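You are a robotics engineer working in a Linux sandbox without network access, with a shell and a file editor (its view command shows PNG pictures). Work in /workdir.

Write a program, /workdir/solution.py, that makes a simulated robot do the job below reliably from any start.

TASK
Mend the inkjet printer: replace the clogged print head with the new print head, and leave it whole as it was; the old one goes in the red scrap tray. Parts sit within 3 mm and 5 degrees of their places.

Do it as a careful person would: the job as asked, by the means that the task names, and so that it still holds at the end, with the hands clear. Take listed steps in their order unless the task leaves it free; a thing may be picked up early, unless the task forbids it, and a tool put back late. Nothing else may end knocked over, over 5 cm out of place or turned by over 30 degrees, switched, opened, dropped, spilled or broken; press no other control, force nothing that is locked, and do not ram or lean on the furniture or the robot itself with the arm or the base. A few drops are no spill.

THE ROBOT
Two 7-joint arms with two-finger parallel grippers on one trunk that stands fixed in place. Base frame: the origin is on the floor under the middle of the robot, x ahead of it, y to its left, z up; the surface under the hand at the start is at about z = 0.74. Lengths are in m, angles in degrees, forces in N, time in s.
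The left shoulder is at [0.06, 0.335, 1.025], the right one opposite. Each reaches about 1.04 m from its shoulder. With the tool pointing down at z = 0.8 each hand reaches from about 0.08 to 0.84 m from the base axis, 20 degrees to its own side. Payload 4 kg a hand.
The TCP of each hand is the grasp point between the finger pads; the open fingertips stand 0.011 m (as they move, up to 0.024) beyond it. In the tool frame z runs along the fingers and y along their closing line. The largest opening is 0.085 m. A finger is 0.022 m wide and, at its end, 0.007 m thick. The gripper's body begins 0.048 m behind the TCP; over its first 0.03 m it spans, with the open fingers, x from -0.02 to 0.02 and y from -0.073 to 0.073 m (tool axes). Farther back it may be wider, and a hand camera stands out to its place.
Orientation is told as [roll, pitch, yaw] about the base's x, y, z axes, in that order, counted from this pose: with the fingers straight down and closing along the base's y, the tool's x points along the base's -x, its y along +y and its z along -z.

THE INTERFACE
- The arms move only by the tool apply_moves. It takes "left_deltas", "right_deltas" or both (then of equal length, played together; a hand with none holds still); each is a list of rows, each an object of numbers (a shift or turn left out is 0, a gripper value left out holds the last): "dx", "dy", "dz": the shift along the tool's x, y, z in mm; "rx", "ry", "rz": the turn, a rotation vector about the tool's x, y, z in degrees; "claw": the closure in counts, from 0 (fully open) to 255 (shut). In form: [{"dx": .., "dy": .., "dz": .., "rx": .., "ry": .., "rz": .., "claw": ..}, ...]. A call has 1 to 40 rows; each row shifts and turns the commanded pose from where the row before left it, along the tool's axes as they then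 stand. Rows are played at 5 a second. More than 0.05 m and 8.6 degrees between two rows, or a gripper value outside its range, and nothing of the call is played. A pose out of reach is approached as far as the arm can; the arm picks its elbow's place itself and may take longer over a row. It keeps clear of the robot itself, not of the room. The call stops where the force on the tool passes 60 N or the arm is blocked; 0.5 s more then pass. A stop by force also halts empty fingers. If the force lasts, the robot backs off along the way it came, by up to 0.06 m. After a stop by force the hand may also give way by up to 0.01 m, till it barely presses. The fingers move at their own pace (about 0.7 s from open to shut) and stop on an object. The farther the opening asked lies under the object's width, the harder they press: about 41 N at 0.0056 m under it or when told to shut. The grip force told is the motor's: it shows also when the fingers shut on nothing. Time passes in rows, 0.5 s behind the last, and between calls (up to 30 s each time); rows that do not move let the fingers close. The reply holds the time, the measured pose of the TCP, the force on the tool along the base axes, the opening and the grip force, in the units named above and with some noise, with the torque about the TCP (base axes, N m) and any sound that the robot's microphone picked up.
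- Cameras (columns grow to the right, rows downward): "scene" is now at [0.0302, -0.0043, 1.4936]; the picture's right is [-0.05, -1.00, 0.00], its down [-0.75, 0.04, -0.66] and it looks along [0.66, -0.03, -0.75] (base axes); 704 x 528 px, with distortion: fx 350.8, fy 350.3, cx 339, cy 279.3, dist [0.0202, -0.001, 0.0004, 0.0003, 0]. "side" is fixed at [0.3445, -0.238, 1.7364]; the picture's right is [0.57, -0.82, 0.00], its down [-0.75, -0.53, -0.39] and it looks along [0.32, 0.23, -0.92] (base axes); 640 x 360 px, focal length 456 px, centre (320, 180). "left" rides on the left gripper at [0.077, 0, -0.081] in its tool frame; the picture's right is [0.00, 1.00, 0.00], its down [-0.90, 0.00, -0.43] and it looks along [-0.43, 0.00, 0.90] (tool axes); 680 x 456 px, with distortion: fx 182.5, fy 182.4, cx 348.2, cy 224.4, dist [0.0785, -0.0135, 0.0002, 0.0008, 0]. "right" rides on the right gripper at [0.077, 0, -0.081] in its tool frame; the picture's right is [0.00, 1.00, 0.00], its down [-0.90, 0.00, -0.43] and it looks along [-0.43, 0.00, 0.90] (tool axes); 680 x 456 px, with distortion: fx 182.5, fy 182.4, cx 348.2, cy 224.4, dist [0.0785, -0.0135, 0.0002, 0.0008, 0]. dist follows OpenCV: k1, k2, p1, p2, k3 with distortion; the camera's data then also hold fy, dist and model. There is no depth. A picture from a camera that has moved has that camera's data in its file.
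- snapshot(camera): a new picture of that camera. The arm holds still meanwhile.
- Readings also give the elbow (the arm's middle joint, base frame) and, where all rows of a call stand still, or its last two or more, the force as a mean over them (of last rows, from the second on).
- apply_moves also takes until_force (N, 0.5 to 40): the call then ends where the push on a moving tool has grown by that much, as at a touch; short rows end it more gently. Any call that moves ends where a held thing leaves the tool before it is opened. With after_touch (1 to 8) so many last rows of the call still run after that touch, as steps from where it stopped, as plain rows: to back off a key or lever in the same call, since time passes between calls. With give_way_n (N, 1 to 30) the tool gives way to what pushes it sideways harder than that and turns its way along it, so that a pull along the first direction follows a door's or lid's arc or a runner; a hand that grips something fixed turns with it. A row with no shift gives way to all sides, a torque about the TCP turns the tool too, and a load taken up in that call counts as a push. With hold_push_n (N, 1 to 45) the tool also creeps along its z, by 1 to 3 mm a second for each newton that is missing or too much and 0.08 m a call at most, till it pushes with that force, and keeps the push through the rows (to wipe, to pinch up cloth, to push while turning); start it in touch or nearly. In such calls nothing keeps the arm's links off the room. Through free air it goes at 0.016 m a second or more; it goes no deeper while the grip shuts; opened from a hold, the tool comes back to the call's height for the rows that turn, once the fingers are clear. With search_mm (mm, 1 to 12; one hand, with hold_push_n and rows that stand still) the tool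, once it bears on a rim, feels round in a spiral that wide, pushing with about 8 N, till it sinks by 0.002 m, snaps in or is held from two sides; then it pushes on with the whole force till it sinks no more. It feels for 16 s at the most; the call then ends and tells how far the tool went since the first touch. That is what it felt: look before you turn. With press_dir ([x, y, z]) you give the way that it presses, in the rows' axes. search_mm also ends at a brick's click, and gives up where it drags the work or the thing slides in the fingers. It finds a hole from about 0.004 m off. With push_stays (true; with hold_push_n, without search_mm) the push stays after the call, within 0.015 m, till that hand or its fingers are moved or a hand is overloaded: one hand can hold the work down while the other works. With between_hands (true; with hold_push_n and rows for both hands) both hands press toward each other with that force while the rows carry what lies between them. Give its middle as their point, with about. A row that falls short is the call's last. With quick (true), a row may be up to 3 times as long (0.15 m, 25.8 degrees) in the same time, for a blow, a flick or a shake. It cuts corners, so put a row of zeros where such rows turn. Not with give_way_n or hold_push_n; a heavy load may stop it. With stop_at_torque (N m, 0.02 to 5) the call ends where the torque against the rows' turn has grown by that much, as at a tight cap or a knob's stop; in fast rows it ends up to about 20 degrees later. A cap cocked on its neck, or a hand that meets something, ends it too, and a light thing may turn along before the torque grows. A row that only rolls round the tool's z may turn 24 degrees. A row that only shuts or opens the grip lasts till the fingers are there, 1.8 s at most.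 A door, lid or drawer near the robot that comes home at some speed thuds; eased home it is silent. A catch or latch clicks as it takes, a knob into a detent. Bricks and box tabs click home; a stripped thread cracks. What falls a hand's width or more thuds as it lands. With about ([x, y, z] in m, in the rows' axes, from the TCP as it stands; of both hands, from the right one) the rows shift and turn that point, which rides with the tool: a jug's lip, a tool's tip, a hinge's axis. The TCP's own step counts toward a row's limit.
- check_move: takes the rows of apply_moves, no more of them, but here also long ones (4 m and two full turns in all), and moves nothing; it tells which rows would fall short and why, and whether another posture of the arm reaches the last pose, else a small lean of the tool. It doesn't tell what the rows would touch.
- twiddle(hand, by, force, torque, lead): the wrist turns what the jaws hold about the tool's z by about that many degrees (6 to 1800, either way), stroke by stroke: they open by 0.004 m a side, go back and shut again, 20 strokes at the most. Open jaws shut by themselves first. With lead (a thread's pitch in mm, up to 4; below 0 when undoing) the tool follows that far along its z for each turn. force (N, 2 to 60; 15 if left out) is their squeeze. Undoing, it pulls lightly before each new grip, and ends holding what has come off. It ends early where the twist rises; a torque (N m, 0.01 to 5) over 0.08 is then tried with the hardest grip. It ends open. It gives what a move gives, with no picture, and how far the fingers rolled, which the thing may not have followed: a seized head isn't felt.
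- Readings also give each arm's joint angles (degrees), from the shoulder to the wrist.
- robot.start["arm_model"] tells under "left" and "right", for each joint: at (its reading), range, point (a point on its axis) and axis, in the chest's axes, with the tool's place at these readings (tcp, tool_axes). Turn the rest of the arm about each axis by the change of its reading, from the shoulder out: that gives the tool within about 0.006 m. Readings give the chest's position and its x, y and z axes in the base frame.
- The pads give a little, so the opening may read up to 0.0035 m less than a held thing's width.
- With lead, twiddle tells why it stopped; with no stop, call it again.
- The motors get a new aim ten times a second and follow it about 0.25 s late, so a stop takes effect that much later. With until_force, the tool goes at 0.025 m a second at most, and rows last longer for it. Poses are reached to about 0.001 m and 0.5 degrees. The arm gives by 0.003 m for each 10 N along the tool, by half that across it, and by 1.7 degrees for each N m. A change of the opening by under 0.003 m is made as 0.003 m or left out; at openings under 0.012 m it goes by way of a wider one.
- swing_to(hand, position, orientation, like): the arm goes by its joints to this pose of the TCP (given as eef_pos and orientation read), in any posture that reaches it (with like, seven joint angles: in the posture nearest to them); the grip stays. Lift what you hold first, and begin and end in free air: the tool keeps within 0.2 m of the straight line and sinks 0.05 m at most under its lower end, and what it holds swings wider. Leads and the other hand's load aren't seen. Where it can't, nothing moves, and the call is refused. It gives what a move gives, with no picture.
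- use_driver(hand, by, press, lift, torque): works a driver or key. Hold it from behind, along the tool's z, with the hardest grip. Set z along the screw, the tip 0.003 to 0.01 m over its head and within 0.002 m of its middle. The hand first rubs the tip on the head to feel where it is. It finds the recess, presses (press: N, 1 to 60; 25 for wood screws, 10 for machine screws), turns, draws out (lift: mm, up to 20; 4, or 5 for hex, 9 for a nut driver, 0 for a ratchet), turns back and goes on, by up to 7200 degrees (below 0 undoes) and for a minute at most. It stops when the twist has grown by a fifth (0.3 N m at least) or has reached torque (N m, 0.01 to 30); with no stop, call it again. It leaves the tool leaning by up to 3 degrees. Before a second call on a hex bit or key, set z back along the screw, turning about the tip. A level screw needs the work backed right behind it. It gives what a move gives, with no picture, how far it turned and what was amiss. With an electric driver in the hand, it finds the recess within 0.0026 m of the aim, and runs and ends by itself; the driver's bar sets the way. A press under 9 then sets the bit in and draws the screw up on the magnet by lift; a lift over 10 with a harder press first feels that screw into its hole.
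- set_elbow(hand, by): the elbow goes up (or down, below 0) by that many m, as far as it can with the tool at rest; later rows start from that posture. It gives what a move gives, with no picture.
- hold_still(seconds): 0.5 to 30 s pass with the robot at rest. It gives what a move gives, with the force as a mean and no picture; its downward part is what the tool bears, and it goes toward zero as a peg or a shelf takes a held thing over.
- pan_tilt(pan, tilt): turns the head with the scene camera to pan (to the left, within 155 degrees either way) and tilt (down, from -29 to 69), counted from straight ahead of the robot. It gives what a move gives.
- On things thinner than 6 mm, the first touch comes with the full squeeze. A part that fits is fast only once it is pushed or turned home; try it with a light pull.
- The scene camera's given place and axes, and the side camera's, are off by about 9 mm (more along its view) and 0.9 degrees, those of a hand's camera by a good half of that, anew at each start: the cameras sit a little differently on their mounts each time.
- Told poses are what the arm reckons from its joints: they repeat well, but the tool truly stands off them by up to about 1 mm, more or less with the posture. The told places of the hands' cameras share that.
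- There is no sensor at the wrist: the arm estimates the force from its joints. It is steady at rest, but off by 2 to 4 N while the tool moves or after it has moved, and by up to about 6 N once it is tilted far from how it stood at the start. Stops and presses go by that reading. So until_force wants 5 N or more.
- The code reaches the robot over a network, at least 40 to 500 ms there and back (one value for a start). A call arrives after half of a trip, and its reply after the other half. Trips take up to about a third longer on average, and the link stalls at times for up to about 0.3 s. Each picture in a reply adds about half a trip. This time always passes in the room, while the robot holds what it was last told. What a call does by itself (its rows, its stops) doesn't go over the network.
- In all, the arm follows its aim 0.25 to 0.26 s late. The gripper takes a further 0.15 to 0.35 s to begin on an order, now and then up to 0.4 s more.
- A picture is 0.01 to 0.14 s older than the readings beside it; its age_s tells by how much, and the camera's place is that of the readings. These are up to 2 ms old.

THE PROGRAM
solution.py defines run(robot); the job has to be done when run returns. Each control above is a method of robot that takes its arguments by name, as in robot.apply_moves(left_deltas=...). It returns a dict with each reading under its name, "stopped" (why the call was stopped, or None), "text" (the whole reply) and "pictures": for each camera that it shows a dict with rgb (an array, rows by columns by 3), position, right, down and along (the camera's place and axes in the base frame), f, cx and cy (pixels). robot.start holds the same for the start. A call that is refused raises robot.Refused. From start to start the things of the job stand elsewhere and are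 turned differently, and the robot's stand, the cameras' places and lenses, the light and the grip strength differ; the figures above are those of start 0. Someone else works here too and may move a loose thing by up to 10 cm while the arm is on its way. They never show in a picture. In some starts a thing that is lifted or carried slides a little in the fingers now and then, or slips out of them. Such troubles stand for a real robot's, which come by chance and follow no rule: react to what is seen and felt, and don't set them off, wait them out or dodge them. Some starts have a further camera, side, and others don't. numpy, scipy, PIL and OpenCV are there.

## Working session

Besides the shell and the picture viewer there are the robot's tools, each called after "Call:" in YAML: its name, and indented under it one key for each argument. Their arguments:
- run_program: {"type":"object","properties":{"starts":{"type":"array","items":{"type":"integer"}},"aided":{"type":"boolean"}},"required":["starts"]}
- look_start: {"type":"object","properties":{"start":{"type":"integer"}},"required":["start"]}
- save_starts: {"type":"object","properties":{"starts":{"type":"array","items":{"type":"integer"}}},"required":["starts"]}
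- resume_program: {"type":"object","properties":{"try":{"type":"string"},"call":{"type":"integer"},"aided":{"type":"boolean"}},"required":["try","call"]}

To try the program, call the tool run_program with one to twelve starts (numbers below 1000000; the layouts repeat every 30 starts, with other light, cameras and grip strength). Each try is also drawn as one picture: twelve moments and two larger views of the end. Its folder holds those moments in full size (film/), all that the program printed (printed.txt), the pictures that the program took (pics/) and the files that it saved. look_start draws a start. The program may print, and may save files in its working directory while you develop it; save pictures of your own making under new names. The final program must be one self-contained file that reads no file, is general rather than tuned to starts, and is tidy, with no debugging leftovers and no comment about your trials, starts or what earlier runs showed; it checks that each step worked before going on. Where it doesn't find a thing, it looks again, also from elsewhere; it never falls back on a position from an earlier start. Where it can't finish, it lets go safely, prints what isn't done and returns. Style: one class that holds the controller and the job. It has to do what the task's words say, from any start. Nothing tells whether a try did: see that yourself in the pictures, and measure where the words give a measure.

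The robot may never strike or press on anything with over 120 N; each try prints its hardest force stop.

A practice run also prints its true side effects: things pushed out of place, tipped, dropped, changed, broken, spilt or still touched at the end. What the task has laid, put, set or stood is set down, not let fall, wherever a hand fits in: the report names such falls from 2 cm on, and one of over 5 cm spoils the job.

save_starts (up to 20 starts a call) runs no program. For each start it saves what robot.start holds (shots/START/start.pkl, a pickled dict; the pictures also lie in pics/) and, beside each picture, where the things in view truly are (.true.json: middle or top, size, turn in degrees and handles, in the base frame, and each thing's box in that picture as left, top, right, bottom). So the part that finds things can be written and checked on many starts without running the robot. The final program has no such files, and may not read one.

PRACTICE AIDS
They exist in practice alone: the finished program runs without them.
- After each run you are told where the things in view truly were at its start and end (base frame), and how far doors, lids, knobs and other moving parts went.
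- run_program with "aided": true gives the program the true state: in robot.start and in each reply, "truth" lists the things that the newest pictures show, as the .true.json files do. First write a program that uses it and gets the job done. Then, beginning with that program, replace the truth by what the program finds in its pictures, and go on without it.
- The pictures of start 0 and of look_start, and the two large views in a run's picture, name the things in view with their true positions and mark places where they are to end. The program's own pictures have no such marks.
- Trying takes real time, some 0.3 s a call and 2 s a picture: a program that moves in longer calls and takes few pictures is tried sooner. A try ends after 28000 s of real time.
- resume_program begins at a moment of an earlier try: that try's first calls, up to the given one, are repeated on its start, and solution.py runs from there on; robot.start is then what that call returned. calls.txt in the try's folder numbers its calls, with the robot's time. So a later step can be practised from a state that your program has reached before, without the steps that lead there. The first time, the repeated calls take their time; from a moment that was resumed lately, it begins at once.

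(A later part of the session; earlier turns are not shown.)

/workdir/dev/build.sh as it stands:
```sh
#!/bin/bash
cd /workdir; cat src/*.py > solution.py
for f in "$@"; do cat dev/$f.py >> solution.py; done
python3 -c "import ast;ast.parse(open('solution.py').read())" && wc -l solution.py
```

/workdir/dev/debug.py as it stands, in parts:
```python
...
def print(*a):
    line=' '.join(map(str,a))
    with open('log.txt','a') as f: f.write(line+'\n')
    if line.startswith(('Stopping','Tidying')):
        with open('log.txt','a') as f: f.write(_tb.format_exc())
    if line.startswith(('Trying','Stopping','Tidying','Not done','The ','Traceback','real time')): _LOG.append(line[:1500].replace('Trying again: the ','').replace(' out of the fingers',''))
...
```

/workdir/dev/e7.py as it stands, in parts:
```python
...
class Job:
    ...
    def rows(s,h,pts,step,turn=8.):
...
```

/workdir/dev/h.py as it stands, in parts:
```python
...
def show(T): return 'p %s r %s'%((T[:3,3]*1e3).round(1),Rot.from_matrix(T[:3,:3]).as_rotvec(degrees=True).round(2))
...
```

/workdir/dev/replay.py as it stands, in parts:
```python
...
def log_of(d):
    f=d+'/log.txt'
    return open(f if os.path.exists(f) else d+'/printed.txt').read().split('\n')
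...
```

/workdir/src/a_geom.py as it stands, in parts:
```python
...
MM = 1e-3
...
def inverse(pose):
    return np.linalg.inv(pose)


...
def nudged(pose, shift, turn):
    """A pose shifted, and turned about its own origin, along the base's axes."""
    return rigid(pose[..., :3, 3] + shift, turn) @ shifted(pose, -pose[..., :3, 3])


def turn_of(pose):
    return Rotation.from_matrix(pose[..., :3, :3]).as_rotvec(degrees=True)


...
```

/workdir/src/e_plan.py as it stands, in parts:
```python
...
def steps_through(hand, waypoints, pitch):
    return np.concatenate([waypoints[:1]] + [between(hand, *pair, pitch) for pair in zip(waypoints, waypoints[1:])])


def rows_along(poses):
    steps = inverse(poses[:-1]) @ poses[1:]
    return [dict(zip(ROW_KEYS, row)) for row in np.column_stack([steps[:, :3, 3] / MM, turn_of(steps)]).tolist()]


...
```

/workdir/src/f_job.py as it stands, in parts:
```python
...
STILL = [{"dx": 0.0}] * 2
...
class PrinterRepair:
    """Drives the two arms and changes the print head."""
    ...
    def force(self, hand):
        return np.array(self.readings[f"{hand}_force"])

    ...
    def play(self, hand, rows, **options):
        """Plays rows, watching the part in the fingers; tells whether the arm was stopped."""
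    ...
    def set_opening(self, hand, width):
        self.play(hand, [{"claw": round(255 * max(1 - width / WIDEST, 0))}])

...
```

```bash
cd /workdir; awk '/^PUT new head/{c++} c>=2' runs/019_start33/log.txt | awk '/^PICK black/{exit} {print}' | sed -E 's/ j \[[^]]*\]//; s/^ +//' | cut -c1-200 | head -90
```

```text
PUT new head printer
#191 apply r 25 t 432.1 [0.5336, -0.2093, 0.9185] [0.6, -0.1, -90.4] F [-1.5, 3.4, -1.9] w 0.0084   
look 031_right
grip known new head: p[562.0, -209.2, 886.6] yaw -0.6 tilt 0.3
grip seen  new head: p[560.8, -208.4, 887.1] yaw -0.5 tilt 0.5 | vs ref 1.0 mm 0.4 deg
confirm printer
confirmed printer: p[562.2, -208.7, 740.0] yaw -0.8 tilt 0.1
#193 apply r 23 t 437.5 [0.5345, -0.2099, 0.8723] [0.5, -0.2, -90.5] F [2.0, 1.5, -0.5] w 0.0084 {'until_force': 7} stopped in row 18 (right hand): the force on the tool changed by as much as was aske
#194 apply r 7 t 439.1 [0.5349, -0.2093, 0.8676] [0.3, -0.1, -90.5] F [0.1, 1.3, 1.4] w 0.0084 {'until_force': 7} stopped in row 5 (right hand): the force on the tool changed by as much as was asked; 
#195 apply r 6 t 440.3 [0.5349, -0.2093, 0.8676] [0.3, -0.2, -90.5] F [1.0, 2.8, 0.8] w 0.0084 {'until_force': 7} stopped in row 3 (right hand): the force on the tool changed by as much as was asked; 
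#196 apply r 3 t 441.6 [0.5348, -0.2092, 0.8674] [0.5, -0.2, -90.5] F [0.8, 0.3, 4.7] w 0.0084   
#197 apply r 3 t 442.8 [0.5347, -0.2093, 0.8671] [0.8, -0.1, -90.5] F [-0.7, 0.6, 9.9] w 0.0084   
#198 apply r 3 t 444.0 [0.5345, -0.2096, 0.8671] [0.9, -0.2, -90.5] F [-1.9, -1.0, 13.8] w 0.0084   
#199 apply r 3 t 445.3 [0.5343, -0.2096, 0.8668] [1.0, -0.2, -90.5] F [-3.5, -0.4, 18.9] w 0.0084   
#200 apply r 3 t 446.5 [0.5342, -0.2096, 0.8667] [1.1, -0.2, -90.5] F [-4.5, -1.3, 25.2] w 0.0084   
#201 apply r 3 t 447.7 [0.5342, -0.2097, 0.8667] [1.1, -0.1, -90.5] F [-5.8, -2.3, 30.8] w 0.0084   
#202 apply r 3 t 449.0 [0.5341, -0.2098, 0.8666] [1.2, 0.0, -90.5] F [-7.1, -3.3, 36.7] w 0.0084   
#203 apply r 3 t 450.2 [0.5341, -0.2097, 0.8666] [1.2, -0.2, -90.5] F [-8.6, -5.2, 42.6] w 0.0084   
#204 apply r 3 t 451.4 [0.5341, -0.2096, 0.8666] [1.3, -0.3, -90.5] F [-9.7, -4.4, 48.1] w 0.0084   
#205 apply r 3 t 452.7 [0.5343, -0.2094, 0.8656] [1.4, -0.5, -90.5] F [-11.1, -4.3, 52.9] w 0.0084   
#206 apply r 5 t 454.3 [0.5346, -0.2095, 0.8669] [0.5, -0.2, -90.5] F [1.0, 0.9, 2.2] w 0.0084   
Trying again: the new head did not go into its seat.
PUT new head printer
#208 apply r 10 t 458.5 [0.5329, -0.2083, 0.9171] [0.2, -0.1, -90.5] F [-1.7, 0.9, -1.6] w 0.0084   
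look 032_right
grip known new head: p[561.1, -208.2, 885.0] yaw -0.7 tilt 0.1
grip seen  new head: p[559.8, -207.6, 886.5] yaw -0.6 tilt 0.6 | vs ref 1.0 mm 0.6 deg
confirm printer
confirmed printer: p[562.1, -208.6, 739.9] yaw -0.8 tilt 0.1
#210 apply r 3 t 461.0 [0.5338, -0.2095, 0.9184] [0.2, -0.1, -90.5] F [-1.9, 2.4, -0.2] w 0.0084   
#211 apply r 3 t 462.2 [0.5337, -0.2086, 0.9186] [0.2, -0.2, -91.0] F [-0.4, 1.0, -0.2] w 0.0084   
#212 apply r 23 t 466.8 [0.5346, -0.2093, 0.867] [0.3, -0.4, -90.5] F [-1.3, -1.3, 0.9] w 0.0084 {'until_force': 7} stopped in row 20 (right hand): the force on the tool changed by as much as was aske
#213 apply r 6 t 468.1 [0.5344, -0.2092, 0.8669] [0.7, -0.4, -90.5] F [0.4, -1.0, 1.0] w 0.0084 {'until_force': 7} stopped in row 3 (right hand): the force on the tool changed by as much as was asked;
#214 apply r 3 t 469.4 [0.5345, -0.2092, 0.8667] [0.8, -0.5, -90.5] F [-0.8, -1.7, 6.2] w 0.0084   
#215 apply r 3 t 470.6 [0.5349, -0.2095, 0.8663] [0.8, -0.4, -90.6] F [-3.0, -1.5, 10.6] w 0.0084   
#216 apply r 3 t 471.8 [0.5347, -0.2095, 0.8661] [1.1, -0.4, -90.6] F [-2.2, -1.6, 14.9] w 0.0084   
#217 apply r 3 t 473.1 [0.5346, -0.2094, 0.8659] [1.1, -0.4, -90.5] F [-5.4, -2.6, 21.1] w 0.0084   
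#218 apply r 3 t 474.3 [0.5343, -0.2093, 0.8657] [1.2, -0.4, -90.5] F [-7.2, -3.7, 27.5] w 0.0084   
#219 apply r 3 t 475.5 [0.5343, -0.2093, 0.8657] [1.2, -0.4, -90.5] F [-8.6, -4.6, 33.5] w 0.0084   
#220 apply r 3 t 476.8 [0.5343, -0.2093, 0.8657] [1.3, -0.4, -90.5] F [-7.8, -5.1, 38.4] w 0.0084   
#221 apply r 3 t 478.0 [0.5343, -0.2093, 0.8657] [1.4, -0.4, -90.5] F [-9.2, -6.1, 44.3] w 0.0084   
#222 apply r 3 t 479.2 [0.5342, -0.2093, 0.8657] [1.4, -0.4, -90.5] F [-10.6, -6.8, 49.9] w 0.0084   
#223 apply r 3 t 480.5 [0.5344, -0.2091, 0.8643] [1.5, -0.4, -90.5] F [-12.3, -8.7, 53.0] w 0.0084   
#224 apply r 5 t 482.1 [0.5346, -0.2091, 0.8654] [0.7, -0.3, -90.6] F [0.3, -1.9, 3.8] w 0.0084   
Trying again: the new head did not go into its seat.
PUT new head printer
#226 apply r 26 t 489.7 [0.3579, -0.0912, 0.8091] [-0.1, -0.1, -119.5] F [-0.6, -0.1, 0.1] w 0.0084   
look 033_right
grip known new head: p[382.4, -104.7, 776.9] yaw -29.7 tilt 0.4
grip seen  new head: p[381.4, -104.6, 779.1] yaw -29.6 tilt 1.0 | vs ref 1.5 mm 0.9 deg
#228 apply r 3 t 492.0 [0.359, -0.0924, 0.8103] [0.3, 0.1, -120.0] F [0.4, 2.1, -1.3] w 0.0084   
#229 apply r 10 t 494.2 [0.3589, -0.0929, 0.7945] [0.5, -0.3, -119.9] F [0.4, 1.7, -0.1] w 0.0084 {'until_force': 6} stopped in row 8 (right hand): the force on the tool changed by as much as was aske
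#230 apply r 5 t 495.3 [0.3588, -0.093, 0.7945] [0.6, -0.3, -120.0] F [-0.4, 1.8, 0.9] w 0.0084 {'until_force': 6} stopped in row 3 (right hand): the force on the tool changed by as much as was asked;
#231 apply r 1 t 496.6 [0.3588, -0.093, 0.7945] [0.6, -0.3, -120.0] F [-0.6, 2.2, 0.4] w 0.0232   
#232 apply r 7 t 498.6 [0.359, -0.0928, 0.8545] [0.2, -0.4, -120.0] F [-0.9, 3.8, -0.3] w 0.0232   
look 034_right
confirm new head
sighting e 0.73 c 0.81 o 0.74 m 3.01 SURE p[383.0, -106.7, 764.4] yaw -29.8 tilt 0.1
confirmed new head: p[383.0, -106.7, 764.4] yaw -29.8 tilt 0.1
PICK new head printer right seating True w 8 gape 0.02 p[358.8, -92.8, 796.2] yaw -119.8 tilt 0.1 1.3 s
#234 apply r 1 t 502.4 [0.3589, -0.0927, 0.8543] [0.2, -0.4, -120.0] F [-0.9, 3.8, -0.3] w 0.0272   
#236 apply r 5 t 504.4 [0.3589, -0.0925, 0.8562] [-0.1, 0.0, -119.4] F [-0.3, 1.4, 0.2] w 0.0272   
look 035_right
confirm new head
sighting e 0.77 c 0.75 o 0.70 m 2.91 SURE p[382.6, -106.6, 764.6] yaw -30.2 tilt 0.3
confirmed new head: p[382.6, -106.6, 764.6] yaw -30.2 tilt 0.3
#238 apply r 3 t 506.9 [0.3589, -0.0925, 0.8563] [0.0, 0.0, -120.4] F [-0.6, 2.3, -0.3] w 0.0272   
#239 apply r 19 t 511.4 [0.3584, -0.0927, 0.7993] [-0.5, -0.3, -120.4] F [-1.5, 2.5, 1.5] w 0.0272 {'until_force': 7}  
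#240 apply r 3 t 512.6 [0.3586, -0.0927, 0.7972] [-0.1, -0.1, -119.9] F [1.7, 2.0, 0.1] w 0.0272   
#241 apply r 1 t 514.0 [0.3587, -0.0927, 0.7971] [-0.1, -0.1, -119.9] F [1.9, 1.9, 0.2] w 0.0084   
look 036_right
grip known new head: p[382.6, -106.6, 764.6] yaw -30.2 tilt 0.3
grip seen  new head: p[382.6, -106.0, 764.9] yaw -30.1 tilt 1.0 | vs ref 0.7 mm 0.9 deg
PUT new head printer
#244 apply r 25 t 522.5 [0.5339, -0.2081, 0.9191] [0.2, -0.1, -90.4] F [-1.0, 2.8, -0.8] w 0.0084   
look 037_right
grip known new head: p[561.7, -208.5, 886.8] yaw -0.7 tilt 0.1
grip seen  new head: p[560.9, -208.0, 887.5] yaw -0.6 tilt 0.2 | vs ref 0.7 mm 0.8 deg
confirm printer
confirmed printer: p[562.2, -208.6, 739.9] yaw -0.8 tilt 0.0
#246 apply r 23 t 527.0 [0.5345, -0.2088, 0.8863] [0.2, -0.1, -90.5] F [-1.0, 0.7, -0.7] w 0.0084 {'until_force': 7} stopped in row 13 (right hand): the force on the tool changed by as much as was ask
#247 apply r 12 t 529.3 [0.5348, -0.2088, 0.8682] [0.3, -0.2, -90.5] F [1.4, -0.6, 2.1] w 0.0084 {'until_force': 7} stopped in row 9 (right hand): the force on the tool changed by as much as was asked
#248 apply r 6 t 530.6 [0.5348, -0.2089, 0.8681] [0.4, -0.2, -90.8] F [-0.4, -0.5, 1.7] w 0.0084 {'until_force': 7} stopped in row 3 (right hand): the force on the tool changed by as much as was asked
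#249 apply r 3 t 531.8 [0.5349, -0.209, 0.8679] [0.5, 0.1, -90.7] F [-2.8, -3.0, 6.8] w 0.0084   
#250 apply r 3 t 533.0 [0.535, -0.209, 0.8678] [0.6, 0.0, -90.7] F [-4.3, -3.6, 12.5] w 0.0084   
#251 apply r 3 t 534.3 [0.5347, -0.2089, 0.8674] [0.8, 0.0, -90.7] F [-6.4, -4.5, 19.1] w 0.0084   
#252 apply r 3 t 535.5 [0.5345, -0.2089, 0.8671] [1.0, -0.1, -90.6] F [-5.4, -2.9, 22.4] w 0.0084   
#253 apply r 3 t 536.7 [0.535, -0.2091, 0.8668] [0.5, 0.0, -90.6] F [-6.3, -4.8, 27.8] w 0.0084   snap
#254 apply r 4 t 538.2 [0.5351, -0.2091, 0.8668] [0.4, 0.0, -90.6] F [-0.7, 0.0, 1.5] w 0.0084   
#255 apply r 1 t 539.4 [0.5351, -0.2081, 0.8667] [0.4, 0.5, -90.7] F [-1.9, 0.4, -0.3] w 0.0232   
```

```bash
cd /workdir; cat > dev/show.sh <<'EOF'
#!/bin/bash
# show.sh run from-regex nth to-regex
awk -v a="$2" -v n="$3" '$0~a{c++} c>=n' /workdir/runs/$1/log.txt | awk -v b="$4" '$0~b{exit} {print}' | sed -E "s/ j \[[^]]*\]//; s/^ +//; s/ apply//; s/\{'until_force': ([0-9]+)\}/uf\1/; s/stopped in row ([0-9]+).*as much.*/STOP\1/; s/ t [0-9.]+//; s/, / /g" | cut -c1-170
EOF
chmod +x dev/show.sh; dev/show.sh 019_start58 '^PUT new head' 2 '^PICK black' | grep -v -E '^(look|confirm |#[0-9]+ r [0-9]+ \[0\.3)' | awk '/^#/{ if ($2=="r" && $3==3 && prev3) {k++; if (k%3) next} prev3=($3==3)} {print}' | head -130
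```

```text
PUT new head printer
#217 r 25 [0.5306 -0.1904 0.9182] [-0.3 0.5 90.8] F [-1.0 -1.1 -0.4] w 0.0083   
grip known new head: p[558.5 -190.7 886.8] yaw 0.6 tilt 0.2
grip seen  new head: p[557.8 -190.3 885.6] yaw 0.7 tilt 0.6 | vs ref 1.3 mm 0.2 deg
confirmed printer: p[558.0 -191.3 740.1] yaw 0.5 tilt 0.1
#219 r 3 [0.5297 -0.1916 0.918] [-0.3 0.5 90.3] F [-0.4 -0.8 -0.4] w 0.0083   
#220 r 23 [0.5308 -0.1914 0.8675] [-0.4 0.4 90.7] F [2.6 -0.2 1.2] w 0.0083 uf7 STOP20
#221 r 6 [0.5308 -0.1915 0.8674] [-0.5 0.4 90.7] F [0.6 -0.5 1.6] w 0.0083 uf7 STOP3
#222 r 3 [0.5309 -0.1914 0.8673] [-0.3 0.3 90.6] F [0.3 -1.2 5.8] w 0.0083   
#225 r 3 [0.5306 -0.1911 0.867] [-0.8 0.3 90.6] F [-3.8 -1.5 20.2] w 0.0083   
#228 r 3 [0.5302 -0.191 0.8666] [-1.1 0.2 90.5] F [-8.7 -3.9 37.2] w 0.0083   
#231 r 3 [0.5303 -0.1911 0.8662] [-1.2 0.3 90.5] F [-13.6 -5.9 53.5] w 0.0083   
#232 r 5 [0.5307 -0.1909 0.8671] [-0.2 0.4 90.5] F [1.4 -1.8 2.9] w 0.0083   
Trying again: the new head did not go into its seat.
PUT new head printer
#234 r 10 [0.5295 -0.1914 0.9169] [0.0 0.4 90.7] F [-0.1 -0.2 -1.0] w 0.0083   
grip known new head: p[557.3 -191.7 885.4] yaw 0.5 tilt 0.1
grip seen  new head: p[556.7 -191.4 885.4] yaw 0.4 tilt 1.5 | vs ref 1.5 mm 1.1 deg
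confirmed printer: p[558.3 -191.3 740.1] yaw 0.5 tilt 0.1
#236 r 3 [0.53 -0.1909 0.9187] [-0.3 0.1 91.1] F [-0.9 0.2 -0.6] w 0.0083   
#237 r 23 [0.5297 -0.1908 0.8931] [-0.7 0.0 91.1] F [-0.9 0.6 1.7] w 0.0083 uf7 STOP11
#238 r 14 [0.5309 -0.1907 0.8673] [0.0 0.4 90.4] F [1.0 -1.7 2.3] w 0.0083 uf7 STOP11
#239 r 6 [0.5309 -0.1907 0.8673] [0.0 0.4 90.4] F [0.5 -1.3 1.8] w 0.0083 uf7 STOP3
#240 r 3 [0.5308 -0.1907 0.8672] [-0.2 0.4 90.4] F [0.2 -1.7 5.9] w 0.0083   
#243 r 3 [0.5309 -0.1909 0.8667] [-0.7 0.5 90.4] F [-4.1 -3.1 20.1] w 0.0083   
#246 r 3 [0.5305 -0.1911 0.8662] [-1.0 0.4 90.4] F [-9.1 -5.4 37.1] w 0.0083   
#249 r 3 [0.5304 -0.1912 0.8661] [-1.1 0.4 90.4] F [-14.1 -6.1 53.3] w 0.0083   
#250 r 5 [0.5307 -0.1916 0.8669] [-0.2 0.3 90.4] F [1.5 0.2 3.2] w 0.0083   
Trying again: the new head did not go into its seat.
PUT new head printer
grip known new head: p[375.6 -93.4 777.8] yaw 135.2 tilt 0.4
grip seen  new head: p[375.4 -93.1 778.2] yaw 135.3 tilt 0.4 | vs ref 1.4 mm 0.6 deg
sighting e 0.89 c 0.75 o 0.71 m 3.05 SURE p[376.4 -92.2 764.4] yaw 135.3 tilt 0.1
confirmed new head: p[376.4 -92.2 764.4] yaw 135.3 tilt 0.1
PICK new head printer right seating True w 8 gape 0.02 p[396.2 -111.8 796.2] yaw -134.7 tilt 0.1 4.5 s
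sighting e 0.86 c 0.77 o 0.71 m 3.04 SURE p[376.3 -91.9 764.2] yaw 135.4 tilt 0.1
confirmed new head: p[376.3 -91.9 764.2] yaw 135.4 tilt 0.1
grip known new head: p[376.3 -91.9 764.2] yaw 135.4 tilt 0.1
grip seen  new head: p[375.7 -92.5 763.3] yaw 135.3 tilt 0.5 | vs ref 1.2 mm 0.4 deg
PUT new head printer
#271 r 28 [0.5298 -0.1914 0.9177] [0.2 0.2 90.5] F [-1.9 -1.1 0.1] w 0.0083   
grip known new head: p[558.1 -191.8 885.7] yaw 0.5 tilt 0.1
grip seen  new head: p[556.9 -190.6 884.8] yaw 0.3 tilt 1.0 | vs ref 1.3 mm 0.7 deg
confirmed printer: p[558.0 -191.3 740.1] yaw 0.5 tilt 0.1
#273 r 3 [0.5298 -0.1904 0.9189] [-0.3 -0.3 90.5] F [-0.3 -1.8 0.2] w 0.0083   
#275 r 23 [0.5306 -0.1911 0.8674] [-0.4 0.1 90.4] F [2.9 -0.2 1.9] w 0.0083 uf7 STOP20
#276 r 6 [0.5306 -0.1911 0.8674] [-0.4 0.1 90.4] F [2.9 0.1 1.8] w 0.0083 uf7 STOP3
#277 r 3 [0.5307 -0.1913 0.8672] [-0.3 0.0 90.4] F [2.4 -0.4 6.3] w 0.0083   
#279 r 3 [0.5307 -0.191 0.8668] [-0.7 0.0 90.4] F [-1.2 -1.6 17.1] w 0.0083   
#282 r 3 [0.5303 -0.1914 0.8663] [-1.0 0.0 90.4] F [-6.1 -3.9 33.4] w 0.0083   
#285 r 3 [0.5302 -0.1914 0.8663] [-1.1 0.0 90.4] F [-10.8 -5.7 48.7] w 0.0083   
#287 r 5 [0.5308 -0.1915 0.8672] [-0.2 0.0 90.4] F [3.8 0.3 2.6] w 0.0083   
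Trying again: the new head did not go into its seat.
PUT new head printer
#289 r 10 [0.5288 -0.1913 0.9173] [0.2 0.0 90.6] F [-0.5 -0.8 -0.4] w 0.0083   
grip known new head: p[557.1 -191.5 885.3] yaw 0.6 tilt 0.1
grip seen  new head: p[555.9 -190.3 884.1] yaw 0.5 tilt 1.2 | vs ref 1.4 mm 0.7 deg
confirmed printer: p[557.8 -191.2 740.1] yaw 0.5 tilt 0.1
#291 r 3 [0.5287 -0.1912 0.9183] [0.2 0.0 90.6] F [-0.6 -0.7 -0.5] w 0.0083   
#292 r 23 [0.53 -0.191 0.8937] [0.1 0.0 90.5] F [0.9 -0.6 0.8] w 0.0083 uf7 STOP11
#293 r 14 [0.5307 -0.1918 0.8696] [-0.5 0.4 90.4] F [3.6 0.4 -1.3] w 0.0083 uf7 STOP10
#294 r 6 [0.5308 -0.1911 0.8672] [-0.3 0.4 90.5] F [2.7 -0.4 -1.6] w 0.0083 uf7 STOP4
#295 r 6 [0.5309 -0.1914 0.8672] [-0.3 0.2 90.5] F [2.5 -0.4 -0.5] w 0.0083 uf7 STOP3
#296 r 3 [0.5309 -0.1913 0.8671] [-0.3 0.2 90.7] F [4.6 -1.6 3.1] w 0.0083   
#298 r 3 [0.5308 -0.1913 0.8667] [-0.7 0.2 90.7] F [1.8 -1.4 12.1] w 0.0083   
#301 r 3 [0.5303 -0.1911 0.8662] [-1.1 0.2 90.6] F [-2.9 -3.2 26.7] w 0.0083   
#304 r 3 [0.5303 -0.1911 0.8662] [-1.1 0.1 90.6] F [-8.1 -5.5 44.0] w 0.0083   
#307 r 6 [0.5306 -0.1909 0.8658] [-0.3 0.3 90.6] F [6.1 -0.2 -1.8] w 0.0083   
Trying again: the new head did not go into its seat.
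PUT new head printer
grip known new head: p[372.3 -92.8 779.3] yaw 105.3 tilt 0.8
grip seen  new head: p[371.6 -93.0 780.4] yaw 105.2 tilt 0.6 | vs ref 2.1 mm 0.7 deg
sighting e 0.87 c 0.83 o 0.79 m 3.29 SURE p[376.4 -93.0 764.7] yaw 104.9 tilt 0.1
confirmed new head: p[376.4 -93.0 764.7] yaw 104.9 tilt 0.1
PICK new head printer right seating True w 8 gape 0.02 p[383.6 -119.9 796.4] yaw -165.1 tilt 0.1 1.4 s
sighting e 0.91 c 0.75 o 0.76 m 3.18 SURE p[376.3 -92.7 764.4] yaw 105.0 tilt 0.2
confirmed new head: p[376.3 -92.7 764.4] yaw 105.0 tilt 0.2
grip known new head: p[376.3 -92.7 764.4] yaw 105.0 tilt 0.2
grip seen  new head: p[376.0 -92.8 763.2] yaw 105.1 tilt 0.8 | vs ref 1.2 mm 0.7 deg
PUT new head printer
#330 r 24 [0.5298 -0.1914 0.9184] [0.3 -0.4 90.9] F [-1.2 -0.6 -0.5] w 0.0083   
grip known new head: p[558.1 -191.5 886.8] yaw 0.6 tilt 0.3
grip seen  new head: p[556.7 -190.8 885.4] yaw 0.5 tilt 1.4 | vs ref 1.4 mm 0.5 deg
confirmed printer: p[557.8 -191.2 740.1] yaw 0.5 tilt 0.1
#332 r 23 [0.5305 -0.1914 0.8673] [-0.2 -0.1 90.5] F [1.6 0.1 2.4] w 0.0083 uf7 STOP20
#333 r 6 [0.5307 -0.1915 0.8673] [0.0 -0.2 90.6] F [1.1 0.1 2.1] w 0.0083 uf7 STOP3
#334 r 3 [0.5307 -0.1915 0.8672] [-0.1 -0.2 90.7] F [-0.3 -0.4 7.0] w 0.0083   
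#335 r 3 [0.5305 -0.1914 0.867] [-0.4 -0.2 90.7] F [-0.7 -0.8 12.3] w 0.0083   
#338 r 3 [0.5302 -0.191 0.866] [-0.8 -0.2 90.6] F [-7.1 -1.4 26.9] w 0.0083   
#341 r 3 [0.5302 -0.191 0.8659] [-0.9 -0.2 90.6] F [-11.2 -2.7 42.0] w 0.0083   
#344 r 5 [0.5305 -0.1911 0.8668] [-0.2 -0.2 90.5] F [2.3 0.4 2.8] w 0.0083   
Trying again: the new head did not go into its seat.
PUT new head printer
#346 r 10 [0.5288 -0.1907 0.9176] [1.0 -0.1 91.3] F [-0.9 -0.3 -0.6] w 0.0083   
grip known new head: p[556.7 -190.7 885.6] yaw 1.0 tilt 0.7
grip seen  new head: p[555.7 -190.1 884.6] yaw 0.9 tilt 1.2 | vs ref 1.0 mm 0.4 deg
confirmed printer: p[557.9 -191.2 740.1] yaw 0.6 tilt 0.1
#348 r 3 [0.5292 -0.1907 0.918] [0.0 -0.1 90.8] F [-0.9 -0.1 -1.0] w 0.0083   
#349 r 23 [0.5307 -0.1911 0.8672] [-0.2 -0.1 90.6] F [2.1 0.2 1.6] w 0.0083 uf7 STOP20
#350 r 6 [0.5306 -0.1911 0.8672] [-0.2 -0.2 90.5] F [2.0 -0.3 1.5] w 0.0083 uf7 STOP3
#351 r 3 [0.5309 -0.1911 0.8671] [-0.1 -0.2 90.9] F [0.6 -1.0 6.0] w 0.0083   
#352 r 3 [0.5307 -0.191 0.8669] [-0.3 -0.2 90.8] F [-0.1 -1.5 11.1] w 0.0083   
#355 r 3 [0.53 -0.1906 0.8658] [-0.7 -0.1 90.6] F [-6.6 -3.1 26.3] w 0.0083   
#358 r 3 [0.5301 -0.1907 0.8657] [-0.8 -0.2 90.6] F [-11.4 -4.9 43.0] w 0.0083   
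#361 r 5 [0.5309 -0.1912 0.8654] [-0.1 -0.2 90.6] F [3.5 0.1 0.9] w 0.0083   
#362 r 1 [0.5309 -0.1912 0.8653] [-0.1 -0.2 90.6] F [-1.0 -0.1 1.0] w 0.023   
#363 r 7 [0.5294 -0.1907 0.925] [0.4 -0.2 90.6] F [-1.1 -0.7 -0.7] w 0.023   
fit share 0.88 mount p[0.0 0.0 0.0] r[0.0 0.0 0.0]
confirmed new head: p[557.9 -191.4 835.0] yaw 0.5 tilt 0.1
```

```bash
cd /workdir; grep -E '^      #(35[5-9]|36[01]) ' runs/019_start58/log.txt | sed -E "s/ j \[[^]]*\]//" | cut -c1-170; cat > dev/t33.py <<'EOF'
"""all presses into a seat: contact height, place, force and outcome"""
from replay import *
for d in sorted(glob.glob('/workdir/runs/'+sys.argv[1])):
    L=log_of(d); name=None; rows=[]; P=None
    for l in L+['PUT x y']:
        m=re.match(r'  confirmed printer: p(\[.*?\]) yaw (\S+)',l)
        if m: P=eval(m[1]); py=float(m[2])
        m=re.match(r' +#\d+ apply r \d+ t \S+ (\[.*?\]) (\[.*?\]) F (\[.*?\]) w (\S+) j \[.*?\](.*)',l)
        if m and name: rows.append((np.array(eval(m[1]))*1e3,eval(m[2]),eval(m[3]),float(m[4]),m[5]))
        if l.startswith(('PUT','PICK','Trying','HUNT')):
            if name and rows:
                uf=[k for k,r in enumerate(rows) if 'until_force' in r[4]]
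                if uf and sys.argv[2] in name:
                    k=uf[-1]; sn=[j for j,r in enumerate(rows) if 'snap' in r[4]]; j=sn[0] if sn else int(np.argmax([r[2][2] for r in rows]))
                    print(d[-11:],name[:5],'touch',(rows[k][0]-P).round(1),'yaw %.1f'%(rows[k][1][2]-py),'end',(rows[j][0]-P).round(1),'rp',rows[j][1][:2],'F',rows[j][2],'before %.0f'%rows[j-1][2][2],'SNAP' if sn else 'none')
            m=re.match(r'PUT (.*) printer',l); name=m[1] if m else None; rows=[]
EOF
cd dev; python3 t33.py '01[2-9]*' head | cut -c1-170
```

```text
      #355 apply r 3 t 762.5 [0.53, -0.1906, 0.8658] [-0.7, -0.1, 90.6] F [-6.6, -3.1, 26.3] w 0.0083   
      #356 apply r 3 t 763.8 [0.5301, -0.1907, 0.8658] [-0.8, -0.2, 90.6] F [-8.2, -3.9, 31.7] w 0.0083   
      #357 apply r 3 t 765.2 [0.5301, -0.1907, 0.8658] [-0.8, -0.2, 90.6] F [-9.8, -4.4, 37.9] w 0.0083   
      #358 apply r 3 t 766.6 [0.5301, -0.1907, 0.8657] [-0.8, -0.2, 90.6] F [-11.4, -4.9, 43.0] w 0.0083   
      #359 apply r 3 t 768.0 [0.5301, -0.1906, 0.8657] [-0.9, -0.2, 90.6] F [-12.9, -6.0, 48.5] w 0.0083   
      #360 apply r 3 t 769.3 [0.5307, -0.1912, 0.8654] [-0.5, -0.1, 90.6] F [-11.6, -5.7, 51.7] w 0.0083   snap
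      #361 apply r 5 t 771.1 [0.5309, -0.1912, 0.8654] [-0.1, -0.2, 90.6] F [3.5, 0.1, 0.9] w 0.0083   
/012_start0 new h touch [-27.7   0.6 126.3] yaw 89.8 end [-27.4   0.7 125.1] rp [-0.4, 0.3] F [-4.7, -0.8, 29.0] before 24 SNAP
/012_start4 new h touch [-28.3  -0.1 127.6] yaw -90.1 end [-28.4  -0.3 126.6] rp [0.4, -0.3] F [-6.4, -5.0, 24.3] before 23 SNAP
013_start19 new h touch [-27.9  -1.6 127.4] yaw 89.8 end [-27.8  -2.  126.2] rp [-0.2, 0.0] F [-6.1, -8.0, 34.3] before 28 SNAP
013_start25 new h touch [-28.7  -0.3 127.7] yaw 90.2 end [-28.9  -0.6 126.3] rp [-0.1, 0.0] F [-5.3, -5.0, 27.1] before 23 SNAPTraceback (most recent call last):
  File "/workdir/dev/t33.py", line 15, in <module>
    print(d[-11:],name[:5],'touch',(rows[k][0]-P).round(1),'yaw %.1f'%(rows[k][1][2]-py),'end',(rows[j][0]-P).round(1),'rp',rows[j][1][:2],'F',rows[j][2],'before %.0f'%rows[j-1][2][2],'SNAP' if sn else 'none')
                                    ~~~~~~~~~~^~
TypeError: unsupported operand type(s) for -: 'float' and 'NoneType'
```

```bash
cd /workdir/dev; sed -i "s/if uf and sys.argv\[2\] in name:/if uf and P and sys.argv[2] in name:/" t33.py; python3 t33.py '01[2-9]*' head | cut -c1-170 | sed 's/new h //; s/, / /g'
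```

```text
/012_start0 touch [-27.7   0.6 126.3] yaw 89.8 end [-27.4   0.7 125.1] rp [-0.4 0.3] F [-4.7 -0.8 29.0] before 24 SNAP
/012_start4 touch [-28.3  -0.1 127.6] yaw -90.1 end [-28.4  -0.3 126.6] rp [0.4 -0.3] F [-6.4 -5.0 24.3] before 23 SNAP
013_start19 touch [-27.9  -1.6 127.4] yaw 89.8 end [-27.8  -2.  126.2] rp [-0.2 0.0] F [-6.1 -8.0 34.3] before 28 SNAP
013_start25 touch [-28.7  -0.3 127.7] yaw 90.2 end [-28.9  -0.6 126.3] rp [-0.1 0.0] F [-5.3 -5.0 27.1] before 23 SNAP
/013_start6 touch [-28.7   0.1 128.4] yaw -89.7 end [-28.7  -0.2 126.8] rp [0.4 -0.3] F [-6.8 -3.4 28.6] before 23 SNAP
/013_start8 touch [-27.8  -0.8 127.7] yaw 89.9 end [-27.7  -1.  126.2] rp [-0.2 0.1] F [-8.4 -7.2 34.4] before 28 SNAP
/014_start1 touch [-28.5  -0.7 128.5] yaw -89.8 end [-28.7  -0.6 127.2] rp [0.5 0.2] F [-9.9 -6.0 23.6] before 19 SNAP
014_start10 touch [-28.2  -0.5 127.2] yaw -90.0 end [-28.4  -0.5 126.1] rp [0.0 0.2] F [-4.1 -3.0 19.5] before 15 SNAP
014_start11 touch [-28.6  -0.5 127.4] yaw -90.3 end [-28.7  -0.6 126.1] rp [0.4 0.3] F [-4.5 -3.6 22.3] before 17 SNAP
014_start12 touch [-28.2   0.3 127.1] yaw -89.9 end [-27.9  -0.1 125.9] rp [0.2 0.1] F [-7.8 -3.9 32.0] before 26 SNAP
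014_start13 touch [-28.7   0.9 128.1] yaw -89.9 end [-29.1   0.7 126.9] rp [0.0 0.1] F [-5.6 -1.4 18.4] before 13 SNAP
014_start14 touch [-27.7   0.1 127.8] yaw -90.3 end [-27.5  -0.3 126.5] rp [0.6 -0.2] F [-6.8 -5.3 32.7] before 26 SNAP
014_start15 touch [-27.6   1.  127.7] yaw 90.0 end [-27.4   0.9 126.1] rp [-0.4 0.0] F [-9.0 -6.0 37.3] before 31 SNAP
014_start18 touch [-28.    0.2 127. ] yaw -90.2 end [-28.2   0.5 125.5] rp [0.2 -0.4] F [-4.3 -3.8 26.0] before 20 SNAP
/014_start2 touch [-29.   -0.1 127.5] yaw -90.2 end [-29.    0.2 126.5] rp [0.1 -0.2] F [-6.9 -0.4 22.5] before 17 SNAP
014_start27 touch [-27.5  -0.1 127.9] yaw 89.9 end [-27.3   0.4 126.8] rp [-0.6 0.1] F [-0.4 -2.4 23.1] before 18 SNAP
/014_start9 touch [-27.7  -0.4 129. ] yaw -90.0 end [-28.1  -0.6 127.6] rp [0.2 0.0] F [-8.6 -4.5 32.3] before 26 SNAP
015_start13 touch [-28.7   0.6 127.3] yaw -90.3 end [-28.9   0.8 126.4] rp [0.1 0.2] F [-4.3 -0.9 19.9] before 16 SNAP
015_start16 touch [-27.5   0.8 127.6] yaw -90.1 end [-27.3   1.1 126.3] rp [0.1 -0.5] F [-5.2 1.6 20.8] before 16 SNAP
015_start17 touch [-27.5   1.3 134.8] yaw 89.9 end [-27.8   0.5 125.5] rp [-0.3 3.7] F [-10.3 -2.8 37.8] before 34 SNAP
015_start21 touch [-27.4   0.6 127.7] yaw -89.8 end [-27.5   0.2 126. ] rp [0.2 -0.4] F [-1.0 -5.0 21.5] before 14 SNAP
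018_start11 touch [-28.4  -1.8 127. ] yaw -89.9 end [-28.7  -1.6 125.5] rp [0.2 0.0] F [-6.5 -4.8 23.0] before 18 SNAP
018_start13 touch [-28.7  -0.7 128. ] yaw 89.9 end [-28.7  -1.2 126.8] rp [-0.3 0.5] F [-5.7 -4.7 21.1] before 15 SNAP
018_start17 touch [-27.9   0.  128.5] yaw -90.1 end [-27.8  -0.1 127.1] rp [0.3 -0.1] F [-8.1 -4.2 33.8] before 29 SNAP
/018_start2 touch [-27.7  -1.2 127.6] yaw 90.0 end [-27.6  -1.2 126.2] rp [-0.2 0.2] F [-6.2 -1.0 26.8] before 21 SNAP
018_start20 touch [-28.2   1.3 128. ] yaw 90.7 end [-28.3   1.  126.7] rp [-0.2 0.0] F [-8.2 -3.8 26.6] before 21 SNAP
018_start24 touch [-28.4  -0.2 127.7] yaw 90.1 end [-28.8  -0.2 126.6] rp [-0.1 0.2] F [-7.8 -3.3 21.3] before 18 SNAP
018_start26 touch [-28.   -0.5 127.9] yaw 90.0 end [-27.9  -0.5 126.7] rp [-0.3 0.5] F [-7.2 -6.0 27.7] before 22 SNAP
/018_start3 touch [-28.7   0.  127.9] yaw -90.0 end [-28.4   0.6 126.6] rp [0.3 -0.5] F [-7.0 -1.4 34.1] before 28 SNAP
019_start30 touch [-28.4  -1.  127.8] yaw 90.0 end [-28.6  -1.4 126.6] rp [-0.2 -0.3] F [-6.2 -4.6 21.6] before 18 SNAP
019_start31 touch [-27.2   0.9 134.5] yaw 89.8 end [-27.2   0.7 132.9] rp [0.0 0.9] F [-8.7 -0.6 37.4] before 34 SNAP
019_start32 touch [-28.2   1.3 127.9] yaw -89.8 end [-28.3   1.2 126.9] rp [0.1 -0.1] F [-2.4 -4.1 21.3] before 17 SNAP
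019_start33 touch [-27.3  -0.6 127.6] yaw -89.7 end [-27.9  -0.7 125.6] rp [1.4 -0.5] F [-11.1 -4.3 52.9] before 48 none
019_start33 touch [-27.7  -0.6 127. ] yaw -89.7 end [-27.7  -0.5 124.4] rp [1.5 -0.4] F [-12.3 -8.7 53.0] before 50 none
019_start33 touch [-203.3  115.6   54.6] yaw -119.2 end [-203.3  115.6   54.6] rp [0.6 -0.3] F [-0.4 1.8 0.9] before -0 none
019_start33 touch [-27.4  -0.3 128.2] yaw -90.0 end [-27.2  -0.5 126.9] rp [0.5 0.0] F [-6.3 -4.8 27.8] before 22 SNAP
019_start34 touch [-27.8   0.6 127.7] yaw -90.4 end [-28.1   0.5 126.5] rp [-0.1 -0.2] F [-3.5 -0.5 21.9] before 18 SNAP
019_start35 touch [-28.3  -0.5 127.6] yaw -89.8 end [-28.8  -0.7 126.1] rp [0.2 -0.1] F [-7.5 -3.2 21.4] before 19 SNAP
019_start36 touch [-26.8   1.4 129.2] yaw 90.2 end [-26.7   0.8 127.7] rp [-0.4 1.3] F [-5.6 -3.6 30.1] before 26 SNAP
019_start37 touch [-28.5  -1.1 128.3] yaw -90.2 end [-28.6  -0.8 126.8] rp [0.3 0.1] F [-10.2 -7.3 31.4] before 24 SNAP
019_start38 touch [-28.5   0.3 131.1] yaw 90.0 end [-28.6   0.2 129.8] rp [-0.4 -0.2] F [-8.2 -4.5 31.8] before 26 SNAP
019_start39 touch [-27.2  -1.5 126.8] yaw -90.4 end [-27.9  -1.2 124.8] rp [1.4 -0.6] F [-8.9 -8.7 53.2] before 49 none
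019_start39 touch [-26.9  -1.2 126.2] yaw -90.3 end [-26.8  -1.7 124.9] rp [0.3 0.0] F [1.9 -4.0 18.8] before 13 SNAP
019_start58 touch [-27.2  -0.2 127.3] yaw 90.2 end [-27.7   0.2 126.1] rp [-1.2 0.3] F [-13.6 -5.9 53.5] before 48 none
019_start58 touch [-27.4   0.6 127.2] yaw 89.9 end [-27.9   0.1 126. ] rp [-1.1 0.4] F [-14.1 -6.1 53.3] before 48 none
019_start58 touch [-162.    78.6   55.9] yaw -135.2 end [-161.9   78.5   55.9] rp [0.0 0.4] F [-0.8 -1.6 2.1] before -0 none
019_start58 touch [-27.4   0.2 127.3] yaw 89.9 end [-27.8   0.  126.1] rp [-1.2 0.0] F [-12.2 -6.1 54.0] before 49 none
019_start58 touch [-26.9  -0.2 127.1] yaw 90.0 end [-27.6   0.2 124.7] rp [-1.3 0.2] F [-10.6 -6.0 53.0] before 49 none
019_start58 touch [-174.   71.   55.] yaw -165.7 end [-174.   71.   55.] rp [0.2 -0.6] F [-1.5 -0.4 3.1] before 2 none
019_start58 touch [-27.1  -0.3 127.2] yaw 90.1 end [-27.6   0.3 125.7] rp [-1.0 -0.2] F [-14.4 -4.2 52.8] before 47 none
019_start58 touch [-27.3   0.1 127.1] yaw 89.9 end [-27.2  -0.  125.3] rp [-0.5 -0.1] F [-11.6 -5.7 51.7] before 48 SNAP
019_start59 touch [-27.   -0.7 127.4] yaw -90.2 end [-26.8  -0.8 126.2] rp [0.1 -0.3] F [-2.5 -8.9 31.6] before 25 SNAP
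```

```bash
cd /workdir; sed -n '217,222p' runs/019_start58/calls.txt | cut -c1-200; cat > dev/press.py <<'EOF'


def run(robot):
    job=PrinterRepair(robot); job.set_opening("right",0)
    def press(pitch,easing,limit=51):
        start=job.tool("right"); resting=job.force("right"); job.sounds=""; aim=start; out=[]
        for _ in range(16):
            load=job.force("right")-resting
            if "snap" in job.sounds or load[2]>limit: break
            ease=np.clip(easing*load[:2],-1,1)*MM
            tool=job.tool("right"); step=(np.array([*ease,-3*MM]),(0,pitch,0))
            job.play("right",rows_along(np.array([tool,nudged(tool,*step)]))+STILL); aim=nudged(aim,*step)
            r=job.readings; out.append("%.1f/%.1f/%.1f/%.0f/%.0f/T%.2f"%((job.tool("right")-start)[0,3]*1e3,(job.tool("right")-start)[2,3]*1e3,turn_of(job.tool("right")@inverse(start))[1],r["right_force"][0],r["right_force"][2],r["right_wrist_torque"][1]))
        print("pitch",pitch,"ease",easing,"SNAP" if "snap" in job.sounds else "none"," ".join(out[-7:]))
        job.play("right",rows_along(steps_through("right",[aim,start],0.01))+STILL)
        return "snap" in job.sounds
    for v in VARIANTS:
        if press(*v): break
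VARIANTS=[(0,0),(0,0.15),(0.25,0),(0.5,0)]
EOF
dev/build.sh press
```

```text
217 513.4 s apply_moves
218 513.7 s snapshot
219 516.2 s apply_moves
220 520.9 s apply_moves
221 522.3 s apply_moves
222 523.9 s apply_moves
1494 solution.py
```

Call:
resume_program:
  try: "019_start58"
  call: 221

```text
start 58: the program ran to its end; ended at 566 s after 31 calls; force stops 0; side effects: inkjet was pushed out of place; head new is still touched; picture: runs/020_start58/film.png
truly, at the start (base frame, m): new print head middle [0.778, 0.111, 0.765], turned 39.0 degrees; black ink cartridge middle [0.671, -0.124, 0.85], turned -90.0 degrees; colour ink cartridge middle [0.671, -0.151, 0.85], turned -90.0 degrees; clogged print head middle [0.666, -0.14, 0.835], turned -90.0 degrees; scrap tray top [0.62, 0.155, 0.744], turned -90.0 degrees; inkjet printer middle [0.69, -0.14, 0.802], turned -90.0 degrees; red scrap tray middle [0.62, 0.155, 0.755], turned -90.0 degrees
truly, at the end (base frame, m): new print head middle [0.559, -0.192, 0.835], turned -90.0 degrees; black ink cartridge middle [0.381, -0.252, 0.766], turned 15.0 degrees; colour ink cartridge middle [0.383, -0.344, 0.766], turned 0.0 degrees; clogged print head middle [0.62, 0.159, 0.769], turned -44.0 degrees; scrap tray top [0.62, 0.155, 0.744], turned -90.0 degrees; inkjet printer middle [0.583, -0.191, 0.802], turned -90.0 degrees; red scrap tray middle [0.62, 0.155, 0.755], turned -90.0 degrees; key cap middle [0.573, -0.562, 0.746], turned -116.0 degrees; key cap middle [0.632, -0.562, 0.746], turned -125.0 degrees; key cap middle [0.682, -0.562, 0.746], turned -59.0 degrees; key cap middle [0.577, -0.613, 0.746], turned -79.0 degrees
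pitch 0 ease 0 none -0.3/-1.0/-0.6/-4/20/T-0.31 -0.5/-1.5/-0.8/-5/25/T-0.29 -0.6/-1.5/-0.8/-7/31/T-0.20 -0.6/-1.5/-0.9/-8/37/T-0.09 -0.6/-1.6/-0.9/-10/42/T-0.06 -0.6/-1.6/-1.0/-12/48/T-0.01 -0.6/-1.7/-1.0/-13/53/T-0.02
pitch 0 ease 0.15 none -0.3/-1.4/-1.0/-2/23/T-0.40 -0.3/-1.4/-1.0/-3/29/T-0.22 -0.4/-1.4/-1.1/-4/34/T-0.19 -0.4/-1.4/-1.3/-3/39/T-0.17 -0.5/-1.5/-1.5/-3/44/T-0.12 -0.6/-1.5/-1.6/-3/49/T-0.09 -0.6/-1.5/-1.8/-2/52/T-0.08
pitch 0.25 ease 0 SNAP -0.1/-0.1/-0.1/3/5/T-0.24 0.1/-0.3/0.1/1/10/T-0.36 0.2/-0.3/0.2/-0/13/T-0.47 0.3/-0.6/0.0/-2/18/T-0.49 0.1/-0.8/0.1/-3/24/T-0.58 0.6/-1.1/0.6/-2/29/T-0.15
```

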